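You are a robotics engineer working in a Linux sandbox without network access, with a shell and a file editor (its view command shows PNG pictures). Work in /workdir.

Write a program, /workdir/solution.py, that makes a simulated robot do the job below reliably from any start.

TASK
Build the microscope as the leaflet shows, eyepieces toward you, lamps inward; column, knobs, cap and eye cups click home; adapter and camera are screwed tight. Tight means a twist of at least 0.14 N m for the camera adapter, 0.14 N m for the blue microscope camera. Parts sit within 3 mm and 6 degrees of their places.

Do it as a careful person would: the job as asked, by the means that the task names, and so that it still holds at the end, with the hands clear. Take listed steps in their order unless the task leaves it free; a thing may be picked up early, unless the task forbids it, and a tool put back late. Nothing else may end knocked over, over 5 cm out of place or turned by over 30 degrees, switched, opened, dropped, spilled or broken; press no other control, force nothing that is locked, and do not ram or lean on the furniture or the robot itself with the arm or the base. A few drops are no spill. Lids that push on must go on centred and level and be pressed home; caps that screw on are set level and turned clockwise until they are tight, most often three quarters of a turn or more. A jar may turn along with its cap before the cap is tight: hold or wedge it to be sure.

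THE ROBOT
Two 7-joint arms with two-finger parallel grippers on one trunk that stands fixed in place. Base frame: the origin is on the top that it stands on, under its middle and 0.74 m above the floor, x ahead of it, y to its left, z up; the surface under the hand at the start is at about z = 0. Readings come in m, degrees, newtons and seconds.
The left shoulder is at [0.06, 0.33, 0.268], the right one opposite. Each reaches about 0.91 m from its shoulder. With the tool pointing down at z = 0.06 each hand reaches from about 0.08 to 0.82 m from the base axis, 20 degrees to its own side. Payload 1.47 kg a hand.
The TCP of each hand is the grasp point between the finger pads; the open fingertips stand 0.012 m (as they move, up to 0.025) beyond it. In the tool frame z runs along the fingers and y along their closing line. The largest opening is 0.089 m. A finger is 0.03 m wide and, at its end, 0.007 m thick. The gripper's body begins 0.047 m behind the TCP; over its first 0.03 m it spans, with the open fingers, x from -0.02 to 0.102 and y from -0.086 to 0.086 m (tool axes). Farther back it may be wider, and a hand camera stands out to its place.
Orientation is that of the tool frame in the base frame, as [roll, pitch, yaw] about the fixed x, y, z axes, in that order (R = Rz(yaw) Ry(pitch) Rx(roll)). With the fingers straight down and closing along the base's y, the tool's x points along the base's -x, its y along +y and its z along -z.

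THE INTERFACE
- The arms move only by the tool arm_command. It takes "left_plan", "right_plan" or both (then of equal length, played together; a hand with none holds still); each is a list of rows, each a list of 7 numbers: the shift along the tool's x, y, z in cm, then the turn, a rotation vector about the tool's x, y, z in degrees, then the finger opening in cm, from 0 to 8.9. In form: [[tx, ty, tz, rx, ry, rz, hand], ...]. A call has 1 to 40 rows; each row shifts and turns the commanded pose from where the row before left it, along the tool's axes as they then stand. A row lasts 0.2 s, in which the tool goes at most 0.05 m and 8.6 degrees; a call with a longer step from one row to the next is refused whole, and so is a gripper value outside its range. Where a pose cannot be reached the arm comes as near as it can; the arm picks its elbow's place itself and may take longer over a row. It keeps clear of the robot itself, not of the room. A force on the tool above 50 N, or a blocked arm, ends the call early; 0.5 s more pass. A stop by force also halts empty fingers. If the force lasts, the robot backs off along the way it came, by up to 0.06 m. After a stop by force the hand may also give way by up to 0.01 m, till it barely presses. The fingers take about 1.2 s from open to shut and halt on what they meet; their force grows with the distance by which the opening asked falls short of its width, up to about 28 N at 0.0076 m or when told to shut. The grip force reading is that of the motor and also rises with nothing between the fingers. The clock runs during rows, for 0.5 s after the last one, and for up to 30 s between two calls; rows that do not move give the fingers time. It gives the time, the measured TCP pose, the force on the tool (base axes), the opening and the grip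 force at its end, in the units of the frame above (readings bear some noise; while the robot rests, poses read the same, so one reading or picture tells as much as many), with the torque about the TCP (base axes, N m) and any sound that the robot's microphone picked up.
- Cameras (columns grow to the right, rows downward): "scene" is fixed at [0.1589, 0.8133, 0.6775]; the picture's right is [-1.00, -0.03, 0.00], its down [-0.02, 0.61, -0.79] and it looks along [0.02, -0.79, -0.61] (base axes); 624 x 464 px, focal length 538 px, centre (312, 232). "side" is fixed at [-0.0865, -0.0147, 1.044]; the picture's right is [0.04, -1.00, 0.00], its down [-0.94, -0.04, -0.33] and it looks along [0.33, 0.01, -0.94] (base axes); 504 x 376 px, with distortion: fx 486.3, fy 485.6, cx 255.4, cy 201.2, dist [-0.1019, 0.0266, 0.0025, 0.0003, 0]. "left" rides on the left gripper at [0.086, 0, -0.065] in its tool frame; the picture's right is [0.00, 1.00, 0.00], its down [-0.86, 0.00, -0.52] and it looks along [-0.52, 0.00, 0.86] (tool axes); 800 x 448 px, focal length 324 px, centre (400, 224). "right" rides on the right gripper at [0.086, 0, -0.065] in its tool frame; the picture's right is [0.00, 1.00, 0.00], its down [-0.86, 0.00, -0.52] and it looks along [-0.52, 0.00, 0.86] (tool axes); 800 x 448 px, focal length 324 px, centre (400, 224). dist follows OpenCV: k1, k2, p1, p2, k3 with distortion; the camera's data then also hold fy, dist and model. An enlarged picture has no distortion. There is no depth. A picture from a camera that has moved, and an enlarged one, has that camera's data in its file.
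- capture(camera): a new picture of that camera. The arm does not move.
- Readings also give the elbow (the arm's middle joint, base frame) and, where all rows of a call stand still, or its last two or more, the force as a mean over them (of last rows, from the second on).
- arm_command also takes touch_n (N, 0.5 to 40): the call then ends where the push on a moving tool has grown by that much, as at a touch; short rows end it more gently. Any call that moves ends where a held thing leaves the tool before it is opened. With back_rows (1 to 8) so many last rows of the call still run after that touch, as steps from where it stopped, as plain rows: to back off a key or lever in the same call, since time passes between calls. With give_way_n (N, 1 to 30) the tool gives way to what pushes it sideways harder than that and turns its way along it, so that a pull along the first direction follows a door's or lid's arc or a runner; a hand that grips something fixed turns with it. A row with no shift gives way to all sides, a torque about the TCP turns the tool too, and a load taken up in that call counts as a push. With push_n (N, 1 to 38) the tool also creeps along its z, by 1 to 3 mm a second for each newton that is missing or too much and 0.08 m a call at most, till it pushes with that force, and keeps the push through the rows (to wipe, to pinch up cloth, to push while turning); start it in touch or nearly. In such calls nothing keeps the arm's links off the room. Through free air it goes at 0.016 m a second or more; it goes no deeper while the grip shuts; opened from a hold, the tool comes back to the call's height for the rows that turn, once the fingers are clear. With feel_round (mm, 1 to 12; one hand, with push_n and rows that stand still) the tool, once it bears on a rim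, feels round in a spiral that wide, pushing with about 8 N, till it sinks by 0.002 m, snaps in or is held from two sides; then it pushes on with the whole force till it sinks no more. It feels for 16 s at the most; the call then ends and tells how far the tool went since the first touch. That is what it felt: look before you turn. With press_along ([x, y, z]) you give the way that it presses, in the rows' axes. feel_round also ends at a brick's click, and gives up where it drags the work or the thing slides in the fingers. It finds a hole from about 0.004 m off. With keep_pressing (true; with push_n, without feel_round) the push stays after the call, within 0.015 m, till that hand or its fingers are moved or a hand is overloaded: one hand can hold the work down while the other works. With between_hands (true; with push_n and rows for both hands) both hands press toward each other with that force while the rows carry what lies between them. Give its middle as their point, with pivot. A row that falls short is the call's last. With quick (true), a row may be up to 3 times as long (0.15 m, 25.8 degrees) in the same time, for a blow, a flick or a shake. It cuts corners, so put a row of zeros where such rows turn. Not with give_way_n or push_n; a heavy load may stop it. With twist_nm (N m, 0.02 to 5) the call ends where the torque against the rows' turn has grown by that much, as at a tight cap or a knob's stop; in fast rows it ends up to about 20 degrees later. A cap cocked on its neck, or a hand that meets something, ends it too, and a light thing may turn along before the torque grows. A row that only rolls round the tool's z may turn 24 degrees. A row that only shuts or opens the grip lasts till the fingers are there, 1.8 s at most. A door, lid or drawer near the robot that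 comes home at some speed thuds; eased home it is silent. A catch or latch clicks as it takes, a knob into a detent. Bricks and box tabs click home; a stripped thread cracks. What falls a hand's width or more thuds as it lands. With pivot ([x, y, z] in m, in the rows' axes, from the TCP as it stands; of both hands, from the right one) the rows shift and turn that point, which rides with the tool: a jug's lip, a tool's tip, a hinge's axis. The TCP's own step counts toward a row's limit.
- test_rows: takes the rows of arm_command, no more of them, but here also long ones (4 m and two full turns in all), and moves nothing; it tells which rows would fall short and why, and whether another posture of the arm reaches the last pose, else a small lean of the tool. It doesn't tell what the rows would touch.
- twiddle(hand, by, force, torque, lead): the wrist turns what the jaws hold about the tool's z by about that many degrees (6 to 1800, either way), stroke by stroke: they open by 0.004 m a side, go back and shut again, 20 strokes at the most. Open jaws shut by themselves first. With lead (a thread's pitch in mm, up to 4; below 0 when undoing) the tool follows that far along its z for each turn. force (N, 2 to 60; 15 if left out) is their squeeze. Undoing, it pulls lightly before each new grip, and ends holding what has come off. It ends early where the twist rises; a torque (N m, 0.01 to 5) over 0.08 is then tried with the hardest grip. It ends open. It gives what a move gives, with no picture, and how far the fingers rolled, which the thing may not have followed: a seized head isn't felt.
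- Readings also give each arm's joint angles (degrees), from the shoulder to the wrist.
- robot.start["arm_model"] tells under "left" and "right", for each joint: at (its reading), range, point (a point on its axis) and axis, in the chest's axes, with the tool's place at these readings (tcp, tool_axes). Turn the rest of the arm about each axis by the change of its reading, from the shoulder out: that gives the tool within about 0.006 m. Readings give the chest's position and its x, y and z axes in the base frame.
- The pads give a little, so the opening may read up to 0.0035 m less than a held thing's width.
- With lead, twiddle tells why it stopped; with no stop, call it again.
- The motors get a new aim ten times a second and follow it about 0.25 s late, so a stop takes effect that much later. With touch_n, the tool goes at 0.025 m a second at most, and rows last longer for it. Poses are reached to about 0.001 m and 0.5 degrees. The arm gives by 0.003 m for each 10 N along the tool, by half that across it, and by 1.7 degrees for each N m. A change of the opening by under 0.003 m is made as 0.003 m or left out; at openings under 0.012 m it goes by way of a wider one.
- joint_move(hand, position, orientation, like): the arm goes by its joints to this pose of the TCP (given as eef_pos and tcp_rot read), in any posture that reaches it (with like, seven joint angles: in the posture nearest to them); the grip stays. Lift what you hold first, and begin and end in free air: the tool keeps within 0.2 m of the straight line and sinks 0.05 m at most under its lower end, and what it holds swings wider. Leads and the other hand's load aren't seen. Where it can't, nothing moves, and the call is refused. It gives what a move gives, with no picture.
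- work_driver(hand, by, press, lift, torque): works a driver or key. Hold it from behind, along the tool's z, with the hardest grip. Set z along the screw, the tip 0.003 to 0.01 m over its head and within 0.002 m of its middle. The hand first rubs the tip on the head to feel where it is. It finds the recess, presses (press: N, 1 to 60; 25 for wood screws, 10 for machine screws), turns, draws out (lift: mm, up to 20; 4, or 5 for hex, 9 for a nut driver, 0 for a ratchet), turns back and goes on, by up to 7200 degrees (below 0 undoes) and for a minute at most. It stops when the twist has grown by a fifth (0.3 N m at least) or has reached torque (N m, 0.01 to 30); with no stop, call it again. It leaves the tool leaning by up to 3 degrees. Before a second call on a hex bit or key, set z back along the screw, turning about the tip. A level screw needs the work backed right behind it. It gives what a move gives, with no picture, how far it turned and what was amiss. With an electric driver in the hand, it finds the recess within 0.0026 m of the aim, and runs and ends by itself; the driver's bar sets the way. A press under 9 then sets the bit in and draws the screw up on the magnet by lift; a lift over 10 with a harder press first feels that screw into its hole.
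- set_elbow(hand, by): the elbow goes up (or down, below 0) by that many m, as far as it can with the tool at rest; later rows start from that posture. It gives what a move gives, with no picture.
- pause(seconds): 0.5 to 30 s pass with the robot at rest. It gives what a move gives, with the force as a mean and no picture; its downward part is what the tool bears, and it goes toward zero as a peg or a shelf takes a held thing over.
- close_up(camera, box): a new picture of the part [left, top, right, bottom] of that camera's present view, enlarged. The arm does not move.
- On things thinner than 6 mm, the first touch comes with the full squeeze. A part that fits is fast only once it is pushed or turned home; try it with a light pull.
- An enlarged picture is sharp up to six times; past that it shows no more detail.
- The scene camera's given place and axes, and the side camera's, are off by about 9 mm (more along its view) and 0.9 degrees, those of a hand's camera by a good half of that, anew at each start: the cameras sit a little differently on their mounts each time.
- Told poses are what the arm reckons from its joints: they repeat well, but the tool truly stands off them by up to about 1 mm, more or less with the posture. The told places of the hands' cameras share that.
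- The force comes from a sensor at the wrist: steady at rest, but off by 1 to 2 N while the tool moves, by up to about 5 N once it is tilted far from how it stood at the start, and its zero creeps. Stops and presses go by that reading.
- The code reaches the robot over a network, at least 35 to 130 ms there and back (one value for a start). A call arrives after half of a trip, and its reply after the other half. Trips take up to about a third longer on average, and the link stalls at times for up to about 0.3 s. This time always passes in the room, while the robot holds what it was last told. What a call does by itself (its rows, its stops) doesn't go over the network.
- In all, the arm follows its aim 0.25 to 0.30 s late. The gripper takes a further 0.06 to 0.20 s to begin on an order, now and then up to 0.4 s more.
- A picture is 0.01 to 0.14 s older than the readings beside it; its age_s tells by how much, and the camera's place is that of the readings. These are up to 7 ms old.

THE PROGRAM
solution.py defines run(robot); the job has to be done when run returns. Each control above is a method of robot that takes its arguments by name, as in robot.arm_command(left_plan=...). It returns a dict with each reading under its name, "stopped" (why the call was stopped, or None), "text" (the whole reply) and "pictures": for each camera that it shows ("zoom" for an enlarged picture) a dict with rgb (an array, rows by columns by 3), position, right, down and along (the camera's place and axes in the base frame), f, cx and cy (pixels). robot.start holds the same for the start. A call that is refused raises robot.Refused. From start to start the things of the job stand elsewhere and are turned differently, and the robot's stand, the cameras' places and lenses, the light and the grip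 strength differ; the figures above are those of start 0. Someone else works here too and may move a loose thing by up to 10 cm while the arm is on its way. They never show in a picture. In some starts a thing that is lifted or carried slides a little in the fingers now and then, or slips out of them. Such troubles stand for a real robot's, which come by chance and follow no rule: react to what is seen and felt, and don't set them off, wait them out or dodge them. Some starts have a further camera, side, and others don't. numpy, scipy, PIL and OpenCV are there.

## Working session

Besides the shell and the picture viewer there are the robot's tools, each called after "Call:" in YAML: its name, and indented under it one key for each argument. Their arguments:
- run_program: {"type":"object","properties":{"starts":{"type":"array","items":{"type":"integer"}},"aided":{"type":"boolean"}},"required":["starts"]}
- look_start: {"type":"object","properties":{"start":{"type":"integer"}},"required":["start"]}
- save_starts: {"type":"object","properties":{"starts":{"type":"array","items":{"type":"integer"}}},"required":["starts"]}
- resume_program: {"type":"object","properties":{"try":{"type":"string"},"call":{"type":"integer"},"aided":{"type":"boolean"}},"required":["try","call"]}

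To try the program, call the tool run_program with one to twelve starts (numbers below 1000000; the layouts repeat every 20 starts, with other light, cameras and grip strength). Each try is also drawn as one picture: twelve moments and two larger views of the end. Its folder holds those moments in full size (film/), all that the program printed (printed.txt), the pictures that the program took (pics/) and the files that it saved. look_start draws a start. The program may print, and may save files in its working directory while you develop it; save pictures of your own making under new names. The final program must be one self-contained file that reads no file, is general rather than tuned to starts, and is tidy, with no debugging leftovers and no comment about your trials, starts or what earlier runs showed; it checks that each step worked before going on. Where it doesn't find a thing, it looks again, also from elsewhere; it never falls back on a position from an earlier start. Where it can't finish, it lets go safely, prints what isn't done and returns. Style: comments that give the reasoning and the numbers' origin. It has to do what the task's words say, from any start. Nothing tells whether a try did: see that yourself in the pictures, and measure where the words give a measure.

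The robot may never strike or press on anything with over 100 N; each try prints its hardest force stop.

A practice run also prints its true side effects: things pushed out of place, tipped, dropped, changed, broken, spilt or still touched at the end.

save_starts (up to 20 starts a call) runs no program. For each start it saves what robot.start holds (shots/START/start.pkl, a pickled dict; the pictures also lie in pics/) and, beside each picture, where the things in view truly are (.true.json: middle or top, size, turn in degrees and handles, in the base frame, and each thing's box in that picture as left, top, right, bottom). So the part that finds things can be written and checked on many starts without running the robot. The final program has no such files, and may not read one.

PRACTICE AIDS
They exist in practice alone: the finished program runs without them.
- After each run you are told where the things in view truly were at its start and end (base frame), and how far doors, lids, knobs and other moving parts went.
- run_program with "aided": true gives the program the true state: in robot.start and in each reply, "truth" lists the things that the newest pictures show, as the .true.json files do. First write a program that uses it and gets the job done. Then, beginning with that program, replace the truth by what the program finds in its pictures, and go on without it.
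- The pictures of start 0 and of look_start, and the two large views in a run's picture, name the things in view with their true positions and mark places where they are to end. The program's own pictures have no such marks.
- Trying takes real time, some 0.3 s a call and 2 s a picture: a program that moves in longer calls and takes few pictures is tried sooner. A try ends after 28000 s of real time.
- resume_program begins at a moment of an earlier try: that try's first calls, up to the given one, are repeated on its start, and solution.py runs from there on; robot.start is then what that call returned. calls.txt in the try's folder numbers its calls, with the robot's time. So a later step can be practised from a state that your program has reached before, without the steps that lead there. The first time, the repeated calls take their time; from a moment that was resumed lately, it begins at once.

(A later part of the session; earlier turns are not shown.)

```bash
cd /workdir; cat src/p5*
```

```text
# ----------------------------------------------------------------------------------------
# Pictures. A thing is measured by laying its model's edges on those in the picture.
# ----------------------------------------------------------------------------------------


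class View:
    """What a hand's camera has before it, with the tool at some pose."""

    def __init__(self, hand, tool):
        self.hand, self.width, self.tool = hand, hand.width, tool
        self.in_front = [(fingers(self.width), tool)]
        if hand.part:
            self.in_front.append((hand.part.kind.model, tool @ hand.hold))
        self.told_focal, self.centre, self.size = hand.focal, hand.half, 2 * hand.half

    @property
    def focal(self):
        return self.told_focal * self.hand.zoom

    @property
    def camera(self):
        return self.tool @ self.hand.mount

    def pixels(self, points):
        """Where points given in the camera's frame appear."""
        return points[..., :2] / np.maximum(points[..., 2:], 1) * self.focal + self.centre

    def outline(self, model, pose, others=(), spacing=1.5):
        """The edge points of the model that should show, with their directions. The pose
        is in the camera's frame; others are (model, pose) pairs that may hide them."""
        points, ways = model.outline(inv(pose)[:3, 3], spacing)
        pixels = self.pixels(apply(pose, points))
        seen = ((pixels > 4) & (pixels < self.size - 5)).all(-1)
        in_front = [body for body in self.in_front if model.solids and body[0] is not model]
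        for other, place in [*others, *in_front]:
            back = inv(place) @ self.camera
            seen[seen] = ~other.hides(back[:3, 3], apply(back @ pose, points[seen]), -0.7)
        return points[seen], ways[seen]


class Shot(View):
    """A picture from a hand's camera, and how the hand stood when it was taken."""

    def __init__(self, picture, hand):
        super().__init__(hand, tool_behind(picture))
        self.told_focal = picture["f"]
        self.centre = np.array([picture["cx"], picture["cy"]]) - 0.5
        # In logarithms an edge is as strong in shadow as in light; the 20 quiets the grain in black.
        self.image = cv2.GaussianBlur(np.log(picture["rgb"].astype(np.float32) + 20), (0, 0), 0.8)
        self.size = np.array(self.image.shape[1::-1])
        self.white = None

    def brightest(self):
        """The table fills much of any wide picture, and so tells what white is in this light."""
        light = self.image.mean(2)
        low, high = np.percentile(light, (75, 95))
        return self.image[(light >= low) & (light <= high)].mean(0)

    def tones(self):
        """For each tone, the pixels that have it. The trays are blue and have no tone."""
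        red, green, blue = cv2.split(self.image - self.white)
        neutral = np.abs(blue - red) < 0.3
        return {DARK: neutral & (green < -0.7), PALE: neutral & (green > -0.8), SHINY: neutral,
                BLUE: blue - green > 0.36, GOLD: red - blue > 0.3}

    def clear(self):
        """The pixels that neither the fingers nor what they hold cover."""
        mask = np.ones(self.size[::-1], np.uint8)
        for model, pose in self.in_front:
            for shape in model.solids:
                pixels = self.pixels(apply(inv(self.camera) @ pose @ shape.at, shape.skin(8)))
                cv2.fillConvexPoly(mask, cv2.convexHull(np.round(pixels).astype(np.int32)), 0)
        return mask

    def normals(self, pose, points, ways):
        along = self.pixels(apply(pose, points + 0.1 * ways)) - self.pixels(apply(pose, points))
        return along[:, ::-1] * (-1, 1) / (norm(along)[:, None] + 1e-12)

    def edges_near(self, pixels, normals, reach):
        """Looks across each expected edge, up to reach pixels each way. Gives how far off the
        likeliest edge lies, and its strength, which is zero where there is none."""
        reach = max(2, int(reach))
        offsets = np.arange(-reach - 2, reach + 3)
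        profile = 0
        for slide in (-3, -1.5, 0, 1.5, 3):   # a mean along the edge, against the grain
            spots = (pixels + slide * normals[:, ::-1] * (1, -1))[:, None] + offsets[:, None] * normals[:, None]
            profile += cv2.remap(self.image, spots.astype(np.float32), None, cv2.INTER_LINEAR,
                                 borderMode=cv2.BORDER_REPLICATE) / 5
        slope = norm(profile[:, 2:] - profile[:, :-2])
        before, here, after, offsets = slope[:, :-2], slope[:, 1:-1], slope[:, 2:], offsets[2:-2]
        peaks = (here >= before) & (here >= after) & (here > 0.07)   # grain stays under 0.07
        merit = peaks * np.minimum(here, 0.5) * np.exp(-(offsets / reach) ** 2)
        best = np.arange(len(pixels)), merit.argmax(1)
        fine = 0.5 * (before - after)[best] / np.minimum((before - 2 * here + after)[best], -1e-6)
        return offsets[best[1]] + np.clip(fine, -0.5, 0.5), peaks[best] * np.minimum(here[best] / 0.4, 1)


def fit(views, spread, reaches, expected=0):
    """Finds the numbers that lay models' edges on those of pictures.

    Each view is (shot, model, place, others); place(numbers) is the model's pose in the
    camera's frame. The numbers are expected within spread of zero, and the edges within each
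    of the reaches (mm) in turn. Gives the numbers and the share of the edge points that were met.
    Where many fewer show than were expected, the rest count as missed: hiding them is no fit."""
    spread = np.array(spread, float)
    numbers, met = np.zeros(len(spread)), []
    for reach in reaches:
        matches, met = [], []
        for shot, model, place, others in views:
            pose = place(numbers)
            points, ways = shot.outline(model, pose, others)
            if len(points) > 5:
                seen = apply(pose, points)
                scale = shot.focal / np.median(seen[:, 2])   # pixels to a mm
                pixels, normals = shot.pixels(seen), shot.normals(pose, points, ways)
                offsets, strength = shot.edges_near(pixels, normals, reach * scale)
                matches.append((shot, place, points, pixels + offsets[:, None] * normals, normals / scale, strength))
                met.append((strength > 0) & (np.abs(offsets) < max(0.4 * scale, 1)))
        if not matches:
            return numbers, 0.0

        def misses(guess):
            return np.concatenate([((shot.pixels(apply(place(guess), points)) - found) * normals).sum(1)
                                   for shot, place, points, found, normals, _ in matches])

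        # Points on one edge err alike, so a view counts as some 20 readings, each good to 0.15 mm.
        trust = np.concatenate([match[-1] * min(1, 20 / (match[-1].sum() + 1)) for match in matches]) / 0.15 ** 2
        miss = misses(numbers)
        rates = np.array([misses(numbers + 0.01 * unit) - miss for unit in np.eye(len(spread))]).T / 0.01
        step = np.zeros(len(spread))
        for _ in range(12):
            weighted = rates.T * trust / (1 + ((miss + rates @ step) / (reach / 4)) ** 2)
            step = -np.linalg.solve(weighted @ rates + np.diag(spread ** -2), weighted @ miss + numbers / spread ** 2)
        numbers = numbers + step
    met = np.concatenate(met)
    return numbers, met.sum() / max(len(met), 0.85 * expected)


def refine(model, pose, shots, frame, spread, others=(), reaches=(3, 2, 1, 0.5, 0.5), expected=0):
    """A thing's pose by these shots, and the share of its edges that were met. The spread is
    six numbers: how far it may be shifted along the frame's axes, and turned about them."""
    def moved(numbers):
        return frame @ twist(numbers) @ inv(frame) @ pose

    views = [(shot, model, lambda numbers, back=inv(shot.camera): back @ moved(numbers), others) for shot in shots]
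    numbers, met = fit(views, spread, reaches, expected)
    return moved(numbers), met
```

```bash
cd /workdir; sed -n 278,630p src/p8*
```

```text
                hand.grip(min(grasp.opening for grasp in kind.grasps))
                shots = [hand.look([*apply(home, kind.model.skin(10)), *apply(mouth, kind.model.skin(10))])]
                starts = [home @ part.turned @ shift(*(kind.way * out)) for out in (0, kind.slack, seat.depth)]
                pose, met = max((self.best_fit(part, start, shots, start, (1, 1, 1, 1, 1, 3)) for start in starts),
                                key=lambda found: found[1])
                if met > CERTAIN:
                    part.pose, part.seat = pose, seat
                    if seat.finish != SCREWS and norm((pose - home)[:3, 3]) < kind.slack + 2:
                        self.note_built(part, seat)
        return seat.name in self.built

    def free_places(self, part, rests):
        """Poses in which a part can be put down to rest like this. There's sure to be tray between any two
        parts that were laid out on one side of the base; the three most open of those spots serve."""
        kind, others = part.kind, self.bodies(part)
        here = apply(part.pose, kind.model.middle)
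        laid = [apply(thing.laid, thing.kind.model.middle) * (1, 1, 0) for thing in self.things[1:]]
        spots = [(one + other) / 2 for one, other in itertools.combinations_with_replacement(laid, 2)
                 if (one[1] > self.base.pose[1, 3]) == (other[1] > self.base.pose[1, 3])]
        best = []
        for spot in sorted(spots, key=lambda spot: norm(spot - here) / 20 - clearance([spot + 20 * UP], others, 120)):
            if len(best) < 3 and all(norm(spot - other) > 50 for other in best):
                best.append(spot)
        poses = [shift(*spot) @ turn(z=yaw) @ rest for spot in best for yaw in range(0, 360, 45) for rest in rests]
        return self.roomy(part, poses, others)

    def roomy(self, part, poses, others):
        skin = part.kind.model.skin(8)
        return [pose for pose in poses if clearance(apply(pose, skin), others) > 5]

    def first_move(self, part, start, goals):
        """The choice for the first of these goals to which the part can be moved by a pinch, if it lies at start."""
        lies, part.pose = part.pose, start
        choices = (self.choose([part], part.pinches, *goal) for goal in goals if goal[0])
        choice, part.pose = next(filter(None, choices), None), lies
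        return choice

    def set_up(self, part, sockets):
        """Stands a part up in its holder or in the open. Where the hand can't tip it so far at one go, it's
        laid on its side in a place from where it can, or from where it goes into one of these sockets. Failing
        that it's tipped over, or laid in the open as it is; and where it can't be taken at all, it's dragged."""
        kind, lies, choice = part.kind, part.pose, None

        def goal(poses, spins=(turn(),)):
            return [pose @ spin for pose in poses for spin in spins], 45 * UP

        others = [body for body in self.bodies(part) if body[0] is not kind.holder]
        upright = [goal(self.roomy(part, [part.laid @ spin for spin in kind.sockets if part.fallen], others)),
                   goal(self.free_places(part, kind.rests(TRAY, [0])) if kind.stands else [])]
        as_it_is = self.free_places(part, [kind.resting(lies, TRAY)])
        halfway, spins = as_it_is, [turn()]
        if not 60 < lean(lies) < 120:
            halfway, spins = self.free_places(part, kind.rests(TRAY, [90], 90)), kind.spins
        tipped = self.free_places(part, kind.rests(TRAY, [115], 90)) if lean(lies) > 120 else []

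        if self.least_crowding(part, lies, part.pinches) < NO_ROOM:
            choice = self.first_move(part, lies, upright)
            if not choice and self.first_move(part, lies, [goal(halfway, spins)]):
                onward = (pose for pose in halfway if self.first_move(part, pose, sockets[1:] + upright))
                choice = self.first_move(part, lies, (goal([pose], spins) for pose in onward))
            choice = choice or self.first_move(part, lies, [goal(tipped, spins), goal(as_it_is)])
        if choice:
            _, hand, grasp, end = choice
            part.chances = 0
            self.pick(hand, part, grasp)
            self.put_down(hand, end)
        else:
            self.shove(part)

    def hemmed_in(self, part):
        return self.least_crowding(part, part.pose, part.kind.grasps) > HEMMED_IN

    def least_crowding(self, part, pose, grasps):
        return min([NO_ROOM] + [self.crowding(part, pose, grasp, UP) for grasp in grasps])

    def shove(self, part):
        """Drags a part to where there's room round it, with shut fingertips on its top."""
        skin, others = apply(part.pose, part.kind.model.skin(5)), self.bodies(part)
        gap, holds = min(1, clearance(skin, others) - 2), part.pinches if part.fallen else part.kind.grasps

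        def cost(way):
            if min(clearance(skin + share * way, others) for share in np.linspace(0.2, 1, 5)) < gap:
                return np.inf
            end = shift(*way) @ part.pose
            astray = norm(end[:3, 3] - part.laid[:3, 3])   # where it was laid out there is tray under it
            return self.least_crowding(part, end, holds[::len(holds) // 40 + 1]) + (norm(way) + astray) / 40

        way = min((length * turn(z=yaw)[:3, 0] for length in (15, 30, 45, 60) for yaw in ANY_WAY), key=cost)
        top = skin[skin[:, 2] > skin[:, 2].max() - 1].mean(0)
        on_top = [Grasp(inv(part.pose) @ shift(*top) @ press.tool @ shift(z=fingertip(0)), 0, press.cost, spare=0)
                  for press in presses(0, 0)]
        choice = self.choose([part], on_top, [shift(*way) @ part.pose], 70 * UP)
        if not choice:
            part.lose(part.pose)   # it may have been seen wrongly
            raise Failure("there's no room to get at it")
        _, hand, grasp, _ = choice
        if not self.come_over(hand, part, grasp, 0):
            part.lose(part.pose)
            raise Failure("it isn't where it was seen")
        self.touch_down(hand, part, grasp)
        hand.way_out = [shift(*(way + 70 * UP)) @ hand.pose]
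        hand.move(shift(*way) @ hand.pose, stride=3, **hand.pushing(-UP, 5))
        part.pose = shift(*way) @ part.pose
        hand.withdraw()

    def touch_down(self, hand, part, grasp):
        hand.reach(shift(*(10 * part.up)) @ part.pose @ grasp.tool, stride=5, touch_n=6)
        hand.move(shift(*(-4 * part.up)) @ part.pose @ grasp.tool, stride=1, touch_n=3)

    # --- Setting it in ---

    def check_hold(self, hand, shot=None):
        """Measures how the part lies between the pads. There it can only slide and swing, and roll by
        some 4 degrees if it's held by a round piece. Gives the share of its edges that were met."""
        kind = hand.part.kind
        shot = shot or hand.look(apply(hand.pose @ hand.hold, kind.model.skin(10)))
        frame, roll = shot.tool, 0.2
        if kind.rolls is not None:
            piece = hand.hold @ kind.rolls
            frame, roll = frame @ shift(*piece[:3, 3]) @ turn(y=np.degrees(np.arctan2(piece[0, 2], piece[2, 2]))), 4
        expected = len(self.in_view(hand.part, shot.tool @ hand.hold, shot))

        def fitted(pose, spread, **options):
            return refine(kind.model, pose, [shot], frame, (*spread, roll), self.bodies(), expected=expected, **options)

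        rolled = [frame @ turn(z=angle) @ inv(frame) @ shot.tool @ hand.hold
                  for angle in (0, 4, -4) if abs(angle) <= roll]
        best, met = max((fitted(pose, (0.4, 0.3, 0.4, 0.2, 0.5), reaches=(2, 1, 0.5, 0.5)) for pose in rolled),
                        key=lambda found: found[1])
        hold = inv(shot.tool) @ best
        for swung, slid in itertools.product((0, 10, -10), (0, 4, 8, 12, -4)):
            if met < 0.85:
                pose, pose_met = fitted(shift(z=-slid) @ shot.tool @ turn(y=swung) @ hold, (2, 0.3, 3, 0.3, 6))
                if pose_met > max(met, LIKELY) + 0.1:
                    best, met = pose, pose_met
        hand.hold = inv(shot.tool) @ best
        return met

    def let_go(self, hand, seat=None):
        """Opens the fingers and backs away from what they held."""
        part, hand.part = hand.part, None
        part.pose, part.seat = hand.pose @ hand.hold, seat
        hand.grip(hand.grasp.opening - 2)
        hand.way_out = [shift(*(part.up * max(70, part.seat.depth if part.seat else 0))) @ hand.pose]

    def steady(self, hand):
        """Takes hold of the column and leans on it. Its click comes undone at about 1.7 N m, and the optics'
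        weight makes up to 1.3 of that. Drawing it back by 10 N bears as much; pushing down keeps the base put."""
        column = self.built["column"]
        if not hand.steadying:
            self.other(hand).withdraw()
            hand.withdraw()
            hand.grip(40)
            tool = column.pose @ column_grasp(hand)
            self.travel(hand, tool @ shift(z=-55), tool)
            hand.way_out = [hand.pose]
            shot = hand.look(points_round(apply(column.pose, (0, 0, 143)), 35))
            seen, met = self.best_fit(column, column.pose, [shot], column.pose, (2, *[0.1] * 5))
            ahead = apply(inv(column.pose), seen[:3, 3])[0] * (met > LIKELY)   # from its side only that shows
            hand.reach(column.pose @ shift(ahead + 1) @ column_grasp(hand), stride=5, touch_n=4)
            hand.idle = hand.force
            hand.grip(0)
            if abs(hand.width - 20) > 4:
                hand.grip(40)
                raise Failure("the fingers missed the column")
            hand.steadying = True
        load = 10 * column.pose[:3, 0] - 13 * UP
        if self.link.sounds[-1:] == ["pop"]:   # if that was the column, it clicks home again at 17 to 20 N
            hand.bear(load - 10 * UP, hand.idle, 0.22)
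        hand.bear(load, hand.idle, 0.22)
        # Unless the robot is told to keep it up, the push is let off whenever the other hand is stopped.
        hand.rest(keep_pressing=True, **hand.pushing(load / norm(load), norm(load) - hand.idle @ load / norm(load)))

    def sees_parent(self, seat, shots):
        """Measures what the seat is on."""
        parent = self.built[seat.on]
        mouth = self.home(seat) @ shift(*(seat.kind.way * seat.depth))
        return self.measure(parent, shots, shift(*mouth[:3, 3]), (3, 3, 0.7, 0.1, 0.1, 1))

    def put(self, hand, seat):
        """Carries the part to its seat, sets it in, makes it fast and lets go of it."""
        part, kind = hand.part, seat.kind

        def held(out, up=0):   # a part that sags would jam, so it goes in tipped the other way
            return self.home(seat) @ part.turned @ shift(*(kind.way * out + up * UP)) @ turn(y=1.5 * kind.sags)

        def tool(out, up=0):
            return held(out, up) @ inv(hand.hold)

        def about_mouth():
            return apply(self.home(seat), points_round(kind.way * seat.depth, 40))

        other = self.other(hand)
        self.square_up()
        if not other.steadying:
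            self.park(other)
        # The steep view from far tells where the seat is, and the slanted one from near how high.
        above = tool(seat.depth + 20, 70)
        view = self.viewpoint(hand, self.built[seat.on], above, about_mouth().mean(0), self.kept_free(seat))
        self.travel(hand, view, above, tool(0))
        if seat.steadied:
            self.steady(other)
        shots = [hand.look(about_mouth())]
        if not self.sees_parent(seat, shots):
            self.find_stand()
            raise Failure(f"the {seat.on} isn't where it was")
        hand.reach(tool(seat.depth + 20, 65))
        hand.way_out = [hand.pose]
        hand.reach(tool(seat.depth + 20, 40), tool(seat.depth + 18), stride=5, touch_n=6)
        shots.append(hand.look([*about_mouth(), *apply(hand.pose @ hand.hold, kind.model.skin(10))]))
        self.sees_parent(seat, shots)
        self.check_hold(hand, shots[-1])
        hand.reach(tool(seat.depth + 11), stride=3, touch_n=5)
        hand.way_out.insert(0, hand.pose)
        if kind.squeezed:   # rubber settles between the pads, so it's measured once more
            self.check_hold(hand)
        way = self.home(seat)[:3, :3] @ kind.way
        if seat.finish == SCREWS:
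            hand.creep(tool(seat.depth + 2), way)
            self.screw(hand, way)
        else:
            self.slide_in(hand, held(kind.drops), way, seat.depth - kind.drops, kind.slack)
        if seat.finish == CLICKS and not kind.squeezed:   # a soft part would slide up between the pads
            self.push(hand, -way, kind.clicks_at, 1)
        self.let_go(hand, seat)
        self.note_built(part, seat)
        hand.withdraw()

    def slide_in(self, hand, home, way, depth, slack):
        """Slides the part to this pose, from over a mouth that lies `depth` out along the way. The arm
        follows a quarter of a second late, so it creeps wherever a touch is to be expected."""
        gentle = hand.part.kind.gentle

        def off():
            return (hand.pose @ hand.hold)[:3, 3] - home[:3, 3]

        def over_mouth(gap, aside=0):
            return shift(*((depth + gap) * way + aside)) @ home @ inv(hand.hold)

        def on_rim():
            return off() @ way > max(slack, depth - 4)

        def arrived():
            return -5 < off() @ way < slack and norm(np.cross(off(), way)) < 7

        def lower(touch):
            out, rows = off() @ way, []
            while out > -6:
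                rows.append(4 if 9 < out < depth - 4 else 1)
                out -= rows[-1]
            hand.nudge(-way, rows, touch_n=touch)

        hand.creep(over_mouth(2), way)
        lower(gentle)
        if on_rim():   # it may have shifted between the pads
            hand.nudge(way, [3] * 3)
            self.check_hold(hand)
            hand.reach(over_mouth(10), stride=3)
            hand.creep(over_mouth(2), way)
            lower(gentle)
        for angle in (0, 180, 60, 240, 120, 300):
            if on_rim():   # it's tried a little to each side
                hand.nudge(way, [2] * 2)
                hand.creep(over_mouth(1.5, apply(turn(*(way * angle)), 1.3 * np.cross(way, home[:3, 1]))), way, 2)
                lower(gentle)
        if on_rim():   # then the robot feels round, which rocks the stand more
            hand.rest(feel_round=4, **hand.pushing(-way, gentle))
            lower(gentle)
        for tilt in (0, 1.4, -2.8, 1.4):
            if not arrived():
                self.check_hold(hand)
            if off() @ way > slack and not on_rim():   # it jams if it's cocked, so it's rocked under a light push
                pivot = hand.pose @ shift(*hand.hold[:3, 3])
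                if tilt:
                    rocked = pivot @ turn(y=tilt) @ inv(pivot) @ hand.pose
                    hand.move(rocked, stride=0.5, **hand.pushing(-way, gentle / 2))
                lower(gentle + 1)
        if not arrived():
            raise Failure(f"it ends {norm(off()):.0f} mm from home")

    def put_down(self, hand, pose):
        """Sets the part down on the tray, or in its holder there."""
        part = hand.part
        sunk = part.kind.sunk * (part.in_holder(pose) and lean(part.kind.righted(pose)) < 10)

        def tool(up):
            return shift(z=up) @ pose @ inv(hand.hold)

        if not self.on_own_side(hand, pose):
            self.park(self.other(hand))
        self.travel(hand, tool(sunk + 40), tool(0), tool(75))
        hand.way_out = [hand.pose]
        self.check_hold(hand)
        hand.move(tool(sunk + 11), stride=4, touch_n=6)
        with contextlib.suppress(Failure):   # wherever it has come to bear, it's looked at before it's taken again
            self.slide_in(hand, pose, UP, sunk, 3)
        self.let_go(hand)
        part.pose = part.kind.righted(pose)
        hand.withdraw()

    # --- Making it fast ---

    def unclicked(self):
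        """How many of the joints that click have not been heard to, or have been heard to come undone."""
        finishes = [SEATS[name].finish for name in self.built if name in SEATS]
        due = finishes.count(CLICKS) + 2 * (finishes.count(WAITS) == 2)
        return due - self.link.sounds.count("snap") + self.link.sounds.count("pop") - self.unheard

    def push(self, hand, way, forces, coming=0):
        """Presses harder and harder till something clicks, unless all is clicked already, with
        so many clicks coming besides. After each stop the hand eases off by itself."""
        snaps = self.link.sounds.count("snap")
        for force in forces:
            if self.unclicked() + coming > 0 and self.link.sounds.count("snap") == snaps:
                hand.nudge(way, [1] * int(4 + 0.7 * force), touch_n=force)   # arm and stand give 0.6 mm a newton

    def press(self, seat):
        """Presses a part that sits in its seat home, with the fingertips."""
        part = self.built[seat.name]
        choice = self.choose([part], seat.kind.presses, [part.pose], 70 * part.up, seat)
        if not choice:
            raise Failure(f"there's no room to press the {seat.name}")
        _, hand, grasp, _ = choice
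        self.barred.append((hand, grasp.tool.tobytes()))
        if not self.come_over(hand, part, grasp, grasp.width, seat.steadied):
            self.find_stand()
            self.look_for_stray(seat)
            raise Failure(f"the {seat.name} {GONE}")
        self.touch_down(hand, part, grasp)
        # A tube stands off the head's axis, so a push along it would turn the head; this one aims inward.
        inward = self.base.pose[:3, 1] * apply(inv(self.base.pose), part.pose[:3, 3])[1] / -300
        self.push(hand, inward - part.up, [force + 4 for force in seat.kind.clicks_at])
        hand.withdraw()
        self.square_up()

    def press_knobs(self):
        """Presses both knobs home at once. Pressed from one side, the base would slide away, so
        each hand's shut fingers lean on one knob's face and the two pushes are kept alike."""
        knobs = [self.built[f"{hand.name} knob"] for hand in self.hands]
        ways = [-knob.pose[:3, 0] for knob in knobs]

        def tool(knob, out, up=0):
            return (knob.pose @ shift(17.5 + out, 0, up) @ facing_down() @ turn(y=-30)
                    @ shift(PAD, 0, -fingertip(0)))

        def advance(*steps):
            self.link.call("arm_command", **{f"{hand.name}_plan": hand.rows(hand.along(way, lengths))
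                                             for hand, way, lengths in zip(self.hands, ways, steps)})

        for hand, knob in sorted(zip(self.hands, knobs), key=lambda pair: pair[0] is not self.busy):
            hand.grip(0)
            self.travel(hand, tool(knob, 50, 40), tool(knob, 0))
            hand.way_out = [tool(knob, 35)]
```

```bash
cd /workdir; cat src/p7*
```

```text
# ----------------------------------------------------------------------------------------
# The bench: what stands where, as far as it has been seen, and moves that keep clear of it.
# ----------------------------------------------------------------------------------------

TABLE = (Model(Box(1400, 2000, (-50, 0))), np.eye(4))
POST = (Model(Box((-120, 80), 110, (0, 120)), Round(25, (0, 700), at=MAST)), np.eye(4))
ARM_FOOT = Model(Round(75, (0, 330)))
NEAR_FOOT = Model(Round(95, (0, 330)))   # no hand works in there, where the arm has to fold up oddly
UNSEEN = (Model(Box((150, 440), 1400, (0, 190))), np.eye(4))   # no part stands higher than the column
LEAFLET = Model(Box((0, 100), 1400, (0, 300), at=turn(y=30)))  # it leans back, 200 mm behind the stage
PRINTED = Model(Box((-22, 200), 1400, (-20, 300)))   # there a search would take the leaflet's drawings for parts
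CEILING = 600   # what is higher up than this hasn't been looked at

# High and to the side, where an idle hand leaves the whole bench to the other one.
PARKED = {"left": shift(300, 620, 350) @ facing_down(50), "right": shift(430, -360, 400) @ facing_down(0)}
# Shots straight down from over these spots cover what both hands can reach, each place twice.
SWEEP = np.array([(340, 400), (270, 310), (340, 220), (270, 120), (330, 0), (270, -90), (340, -180), (270, -270)])


def spots_round(pose):
    return np.clip(pose[:2, 3] + np.array([(40, -70), (-40, 0), (40, 70)]), (230, -300), (400, 450))


LEVEL = (3, 3, 0.01, 0.01, 0.01, 2)   # the spread of a thing that can only have slid on the table
# Shares of a thing's edges that are met in a close-up. Chance meets about a quarter where the thing's
# place is known; among the many places and poses of a search it may meet over half.
LIKELY, CERTAIN = 0.4, 0.62
GLIMPSE = 25   # fewer edge points than these tell nothing


class Thing:
    def __init__(self, kind):
        self.kind = kind
        self.pose = None      # None while it's lost or in a hand
        self.missed = []      # the poses in which it was lost, or looked for in vain
        self.laid = None      # where it was laid out
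        self.source = None    # where it is to be put back, if it can't be fitted
        self.seat = None      # the seat that it has been left in, well or badly
        self.parent = None    # what it has been built on
        self.turned = turn()  # how it is to be turned in its seat
        self.chances = 0      # how often it may yet miss that, before it's put back

    @property
    def up(self):
        """The way by which a hand comes to it and leaves it."""
        return self.pose[:3, 2] if self.seat else UP

    @property
    def fallen(self):
        return not self.seat and (lean(self.pose) > 10 or abs(self.pose[2, 3] - self.kind.stand) > 10)

    @property
    def pinches(self):
        return self.kind.pinches(tuple(self.pose[2, :3].round(2)))

    def lose(self, last):
        self.pose, self.seat = None, None
        self.missed.append(last)

    def in_holder(self, pose):
        return bool(self.kind.holder) and norm((pose - self.laid)[:2, 3]) < 8

    def unlikely(self, pose):
        """Whether a close look has missed it in this pose, or it couldn't stay up like that."""
        model, pose = self.kind.model, self.kind.righted(pose)
        if self.missed and not self.kind.stands and lean(pose) < 25 and not self.in_holder(pose):
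            return True
        return any(model.distance(apply(inv(other) @ pose, model.skin(5))).max() < 4
                   and abs(lean(other) - lean(pose)) < 45 for other in self.missed)


class Bench:
    def __init__(self, robot):
        self.link = Link(robot)
        self.hands = [Hand(self.link, name) for name in PARKED]
        self.things = [Thing(kind) for kind in KIT]
        self.base = self.things[0]
        self.fixtures = [UNSEEN, POST] + [(ARM_FOOT, shift(*hand.chain.shoulder[:2])) for hand in self.hands]
        for hand in self.hands:
            other = self.other(hand)
            hand.chain.neighbour = other.chain.bones(other.chain.posture([PARKED[other.name]])[1][0])

    def other(self, hand):
        return self.hands[hand is self.hands[0]]

    def bodies(self, but=None):
        return self.fixtures + [(thing.kind.model, thing.pose) for thing in self.things
                                if thing.pose is not None and thing is not but]

    def place(self, thing, pose):
        """Notes where a thing is now. What is built on it has gone along."""
        for child in self.things:
            if child.parent is thing:
                self.place(child, pose @ inv(thing.pose) @ child.pose)
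        thing.pose = pose

    # --- Moving about ---

    def bulk(self, hand):
        """Points all over the hand and what it holds, in the tool frame."""
        load = [apply(hand.hold, hand.part.kind.model.skin(10))] if hand.part else []
        return np.vstack([fingers(hand.width).skin(12), palm(hand.width).skin(20), *load])

    def obstacles(self, hand):
        other = self.other(hand)
        return self.bodies() + [TABLE, (palm(other.width), other.pose), (fingers(other.width), other.pose)]

    def room_at(self, hand, pose, beside=()):
        return clearance(apply(pose, self.bulk(hand)), [*self.obstacles(hand), *beside], 40)

    def routes(self, hand, goal, joints, margin, beyond, climb):
        """Yields free ways to a pose, the shortest first: (how far to rise, swings, how far to sink).
        They keep a margin to all things, overreach by `beyond` at most, and rise or sink by `climb` at most."""
        chain, other, bulk, start = hand.chain, self.other(hand), self.bulk(hand), hand.pose
        bodies, bones = self.obstacles(hand), other.chain.bones(other.joints)
        at_ends = min(norm(chain.bones(end)[:, None] - bones).min() for end in (hand.joints, joints))
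        apart = min(140 + margin, at_ends - 10)
        beyond = max(beyond, chain.overreach(hand.joints) + 1)

        def free(first, last):
            ends = [chain.forward(angles)[0][:3, 3] for angles in (first, last)]
            for share, angles in chain.stances(first, last):
                pose = chain.forward(angles)[0]
                # The robot refuses a swing that strays 200 mm from the straight line or sinks 50 mm.
                if (norm(pose[:3, 3] - ends[0] - share * (ends[1] - ends[0])) > 160
                        or not min(ends[0][2], ends[1][2]) - 35 < pose[2, 3] < CEILING
                        or norm(chain.bones(angles)[:, None] - bones).min() < apart or chain.overreach(angles) > beyond
                        or clearance(apply(pose, bulk), bodies, margin) < margin):
                    return False
            return True

        def stops_over(pose, seed):
            stops = {rise: chain.solve(shift(z=rise) @ pose, seed) for rise in range(0, climb + 1, 40)}
            return {rise: angles for rise, angles in stops.items() if angles is not None and free(angles, angles)}

        def effort(route):
            rise, bow, sink = route
            return rise + sink + 40 * (rise > 0) + 40 * (sink > 0) + (80 + sum(bow) if bow else 0)

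        firsts, lasts = stops_over(start, hand.joints), stops_over(goal, joints)
        bows = (None, (0, 0), (0, 80), (100, 40), (0, 160))   # a stop halfway, so far ahead and up
        for rise, bow, sink in sorted(itertools.product(firsts, bows, lasts), key=effort):
            swings = [(shift(z=sink) @ goal, lasts[sink])]
            if bow:
                halfway = (firsts[rise] + lasts[sink]) / 2
                pose = chain.forward(halfway)[0]
                pose[:3, 3] = (start[:3, 3] + goal[:3, 3]) / 2 + (bow[0], 0, 0)
                pose[2, 3] = max(start[2, 3] + rise, goal[2, 3] + sink) + bow[1]
                swings.insert(0, (pose, chain.solve(pose, halfway)))
            stops = [firsts[rise]] + [angles for _, angles in swings]
            if stops[1] is not None and all(map(free, stops, stops[1:])):
                yield rise, swings, sink

    def travel(self, hand, goal, *onward):
        """Takes the hand to a pose, in a posture from which it can go on through the onward ones;
        by way of where it parks, if there's no other way."""
        def goes(limits, *poses):
            posture = hand.chain.posture(poses)
            if posture is None:
                raise Failure(f"the {hand.name} hand can't reach there")
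            # The robot may refuse a route that looks free here. Then a longer one is tried, or a narrower.
            for margin, passed in ((22, 0), (22, 2), (22, 5), (8, 0), (8, 3)):
                routes = self.routes(hand, poses[0], posture[1][0], margin, *limits)
                for rise, swings, sink in itertools.islice(routes, passed, passed + 1):
                    if rise:
                        hand.reach(shift(z=rise) @ hand.pose)
                    if all(hand.swing(*swing) for swing in swings):
                        if sink:
                            hand.reach_warily(poses[0])
                        return True
            return False

        hand.withdraw()
        # The wall lies some 25 mm beyond the arm's room, and on a long straight way the elbow drifts toward it.
        for limits in ((3, 200), (12, 280)):
            if goes(limits, goal, *onward) or goes(limits, PARKED[hand.name]) and goes(limits, goal, *onward):
                return
        hand.reach(shift(-20, 0, 60) @ hand.pose, stride=5, touch_n=6)   # the next try starts from higher up
        raise Failure(f"no free way for the {hand.name} hand")

    def park(self, hand):
        if norm(hand.pose[:3, 3] - PARKED[hand.name][:3, 3]) > 10:
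            self.travel(hand, PARKED[hand.name])

    # --- Finding things ---

    def sweep(self, spots, area=None):
        """Shots straight down over these spots, from as low as the hand can pass there.
        They are wide, or else enlarged to the points of an area."""
        shots = []
        for x, y in spots:
            holding = [hand for hand in self.hands if hand.part]
            hand = holding[0] if holding else self.hands[int(y < 60)]
            hand.withdraw()
            self.park(self.other(hand))
            if not holding and hand.opening < WIDE_OPEN:   # shut fingers hide the middle of the picture
                hand.grip(WIDE_OPEN)
            for height, yaw in itertools.product((380, 440, 500), (90, 45, 0, -45)):
                pose = shift(x, y, height) @ facing_down(yaw * hand.chain.side - 90) @ inv(MOUNT)
                posture = hand.chain.posture([pose])
                if posture and posture[0] < 5 and self.room_at(hand, pose) > 30:
                    self.travel(hand, pose)
                    shots.append(hand.look(area))
                    break
        return shots

    def calibrate(self, hand, wide_shots):
        """Measures where the hand's camera sits, by these shots and more from three sides of the stage."""
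        self.park(self.other(hand))
        of_base, of_fingers = [shot for shot in wide_shots if shot.hand is hand], []
        for turned, opening in ((-110, 20), (0, 50), (110, WIDE_OPEN)):
            hand.grip(opening)
            self.travel(hand, shift(*apply(self.base.pose, (30, 0, 225))) @ facing_down(turned - 50 * hand.chain.side))
            of_base.append(hand.look(apply(self.base.pose, BASE.model.skin(20) * 0.7)))
            of_fingers.append(hand.look(apply(hand.pose, finger_edges(opening).outline(np.zeros(3), 5)[0] * 1.2)))
        hand.mount, hand.zoom, met = fine_mount(of_fingers, of_base, self.base.pose)
        if met < 0.5:
            raise Failure(f"the {hand.name} hand's camera couldn't be checked against its fingers")

    def survey(self):
        """Finds the base, checks both cameras on it, and then finds the whole kit."""
        for offset in (0, 40):
            shots = self.sweep(SWEEP + offset)
            for hand in self.hands:
                hand.mount = rough_mount([shot for shot in shots if shot.hand is hand])
            found = Overview(shots).find(BASE, [])
            if found:
                break
        else:
            raise Failure("the microscope's base isn't to be seen")
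        self.base.pose = found[0]
        self.fixtures.append((LEAFLET, shift(self.base.pose[0, 3] + 200)))
        for hand in self.hands[::-1]:
            self.calibrate(hand, shots)
        self.fixtures = [body for body in self.fixtures if body is not UNSEEN]
        self.measure(self.base, shots, self.base.pose, LEVEL)
        self.spot(self.things, shots)
        self.search(self.things, [SWEEP + 40, SWEEP - 40])
        for thing in self.things:
            thing.laid = thing.pose
            if thing.kind.holder:
                self.fixtures.append((thing.kind.holder, thing.pose))

    def spot(self, things, shots, levels=()):
        """Looks in these shots for those of the things that are lost: standing, or fallen on these levels."""
        lost = [thing for thing in things if thing.pose is None]
        view = Overview(shots) if shots else None
        for kind, alike in itertools.groupby(lost if view else (), lambda thing: thing.kind):
            alike = list(alike)
            others = [(PRINTED if model is LEAFLET and levels else model, pose)
                      for model, pose in self.bodies() if model is not kind.holder]
            for thing, pose in zip(alike, view.find(kind, others, len(alike), levels, alike[0].unlikely)):
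                thing.pose = kind.righted(pose)

    def search(self, things, rounds, levels=()):
        """Looks from one set of spots after the other, till none of these things is lost."""
        for spots in rounds:
            if any(thing.pose is None for thing in things):
                self.spot(things, self.sweep(spots), levels)
        lost = [thing.kind.name for thing in things if thing.pose is None]
        if lost:
            raise DeadEnd(f"not to be seen: {', '.join(lost)}")

    def look_round(self, thing, pose):
        """Looks closely at where a thing may have got to from this pose. Gives whether it's there."""
        near_base = norm(pose[:2, 3] - apply(self.base.pose, BASE.model.middle)[:2]) < 200
        shots = self.sweep(spots_round(pose), points_round((*pose[:2, 3], 0), 130))
        self.spot([thing], shots, [TRAY, BASE.stand] if near_base else [TRAY])
        return thing.pose is not None

    def find_again(self, thing):
        """Searches for a thing that isn't where it was: nearby first, and then everywhere."""
        if not self.look_round(thing, thing.missed[-1]):
            self.search([thing], [SWEEP, SWEEP + 40], [TRAY, BASE.stand])
            seen, thing.pose = thing.pose, None
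            if not self.look_round(thing, seen):   # a wide picture hardly tells which way up it lies
                thing.pose = seen

    def in_view(self, thing, pose, view):
        """The points on a thing's edges, 1.5 mm apart, that show in a view if it's in this pose."""
        return apply(pose, view.outline(thing.kind.model, inv(view.camera) @ pose, self.bodies(thing))[0])

    def best_fit(self, thing, start, shots, frame, spread):
        """A thing's pose near this one, and the share of its edges that are met there."""
        expected = sum(len(self.in_view(thing, start, shot)) for shot in shots)

        def fitted(pose):
            return refine(thing.kind.model, pose, shots, pose @ inv(start) @ frame, spread, self.bodies(thing),
                          expected=max(expected, GLIMPSE))

        # One fit draws it in from some 3 mm or 3 degrees off. Clips and head turn freely in their seats.
        guesses = [shift(*offset) @ start for offset in ((5, 0), (-5, 0), (0, 5), (0, -5))]
        if thing.kind in (CLIP, HEAD):
            guesses += [start @ turn(z=angle * sense) for angle in range(5, 40, 5) for sense in (1, -1)]
        best, met = fitted(start)
        for guess in [*guesses, None]:   # the best of them is taken further in the end
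            if met < 0.85:
                pose, pose_met = fitted(best if guess is None else guess)
                if pose_met > met + 0.05:
                    best, met = pose, pose_met
        return best, met

    def measure(self, thing, shots, frame, spread, least=LIKELY):
        """Measures a thing anew, near where it was. Gives False if it should show there and doesn't."""
        if sum(len(self.in_view(thing, thing.pose, shot)) for shot in shots) < GLIMPSE:
            return True
        pose, met = self.best_fit(thing, thing.pose, shots, frame, spread)
        if met > least:
            self.place(thing, pose)
        return met > least

    def viewpoint(self, hand, thing, pose, spot, beside):
        """This pose, or one beside it if the fingers or their load hide the thing's edges round this spot."""
        options = []
        for offset in ((0, 0, 0), (0, 50, 0), (0, -50, 0), (-50, 0, 0), (0, 80, 0), (0, -80, 0)):
            tool = shift(*(pose[:3, :3] @ offset)[:2]) @ pose
            posture = hand.chain.posture([tool, pose])
            if not any(offset) or posture and posture[0] < 8 and self.room_at(hand, tool, beside) > 15:
                options.append((np.sum(norm(self.in_view(thing, thing.pose, View(hand, tool)) - spot) < 60), tool))
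        most = max(count for count, _ in options)
        return next(tool for count, tool in options if count >= 0.75 * most)
```

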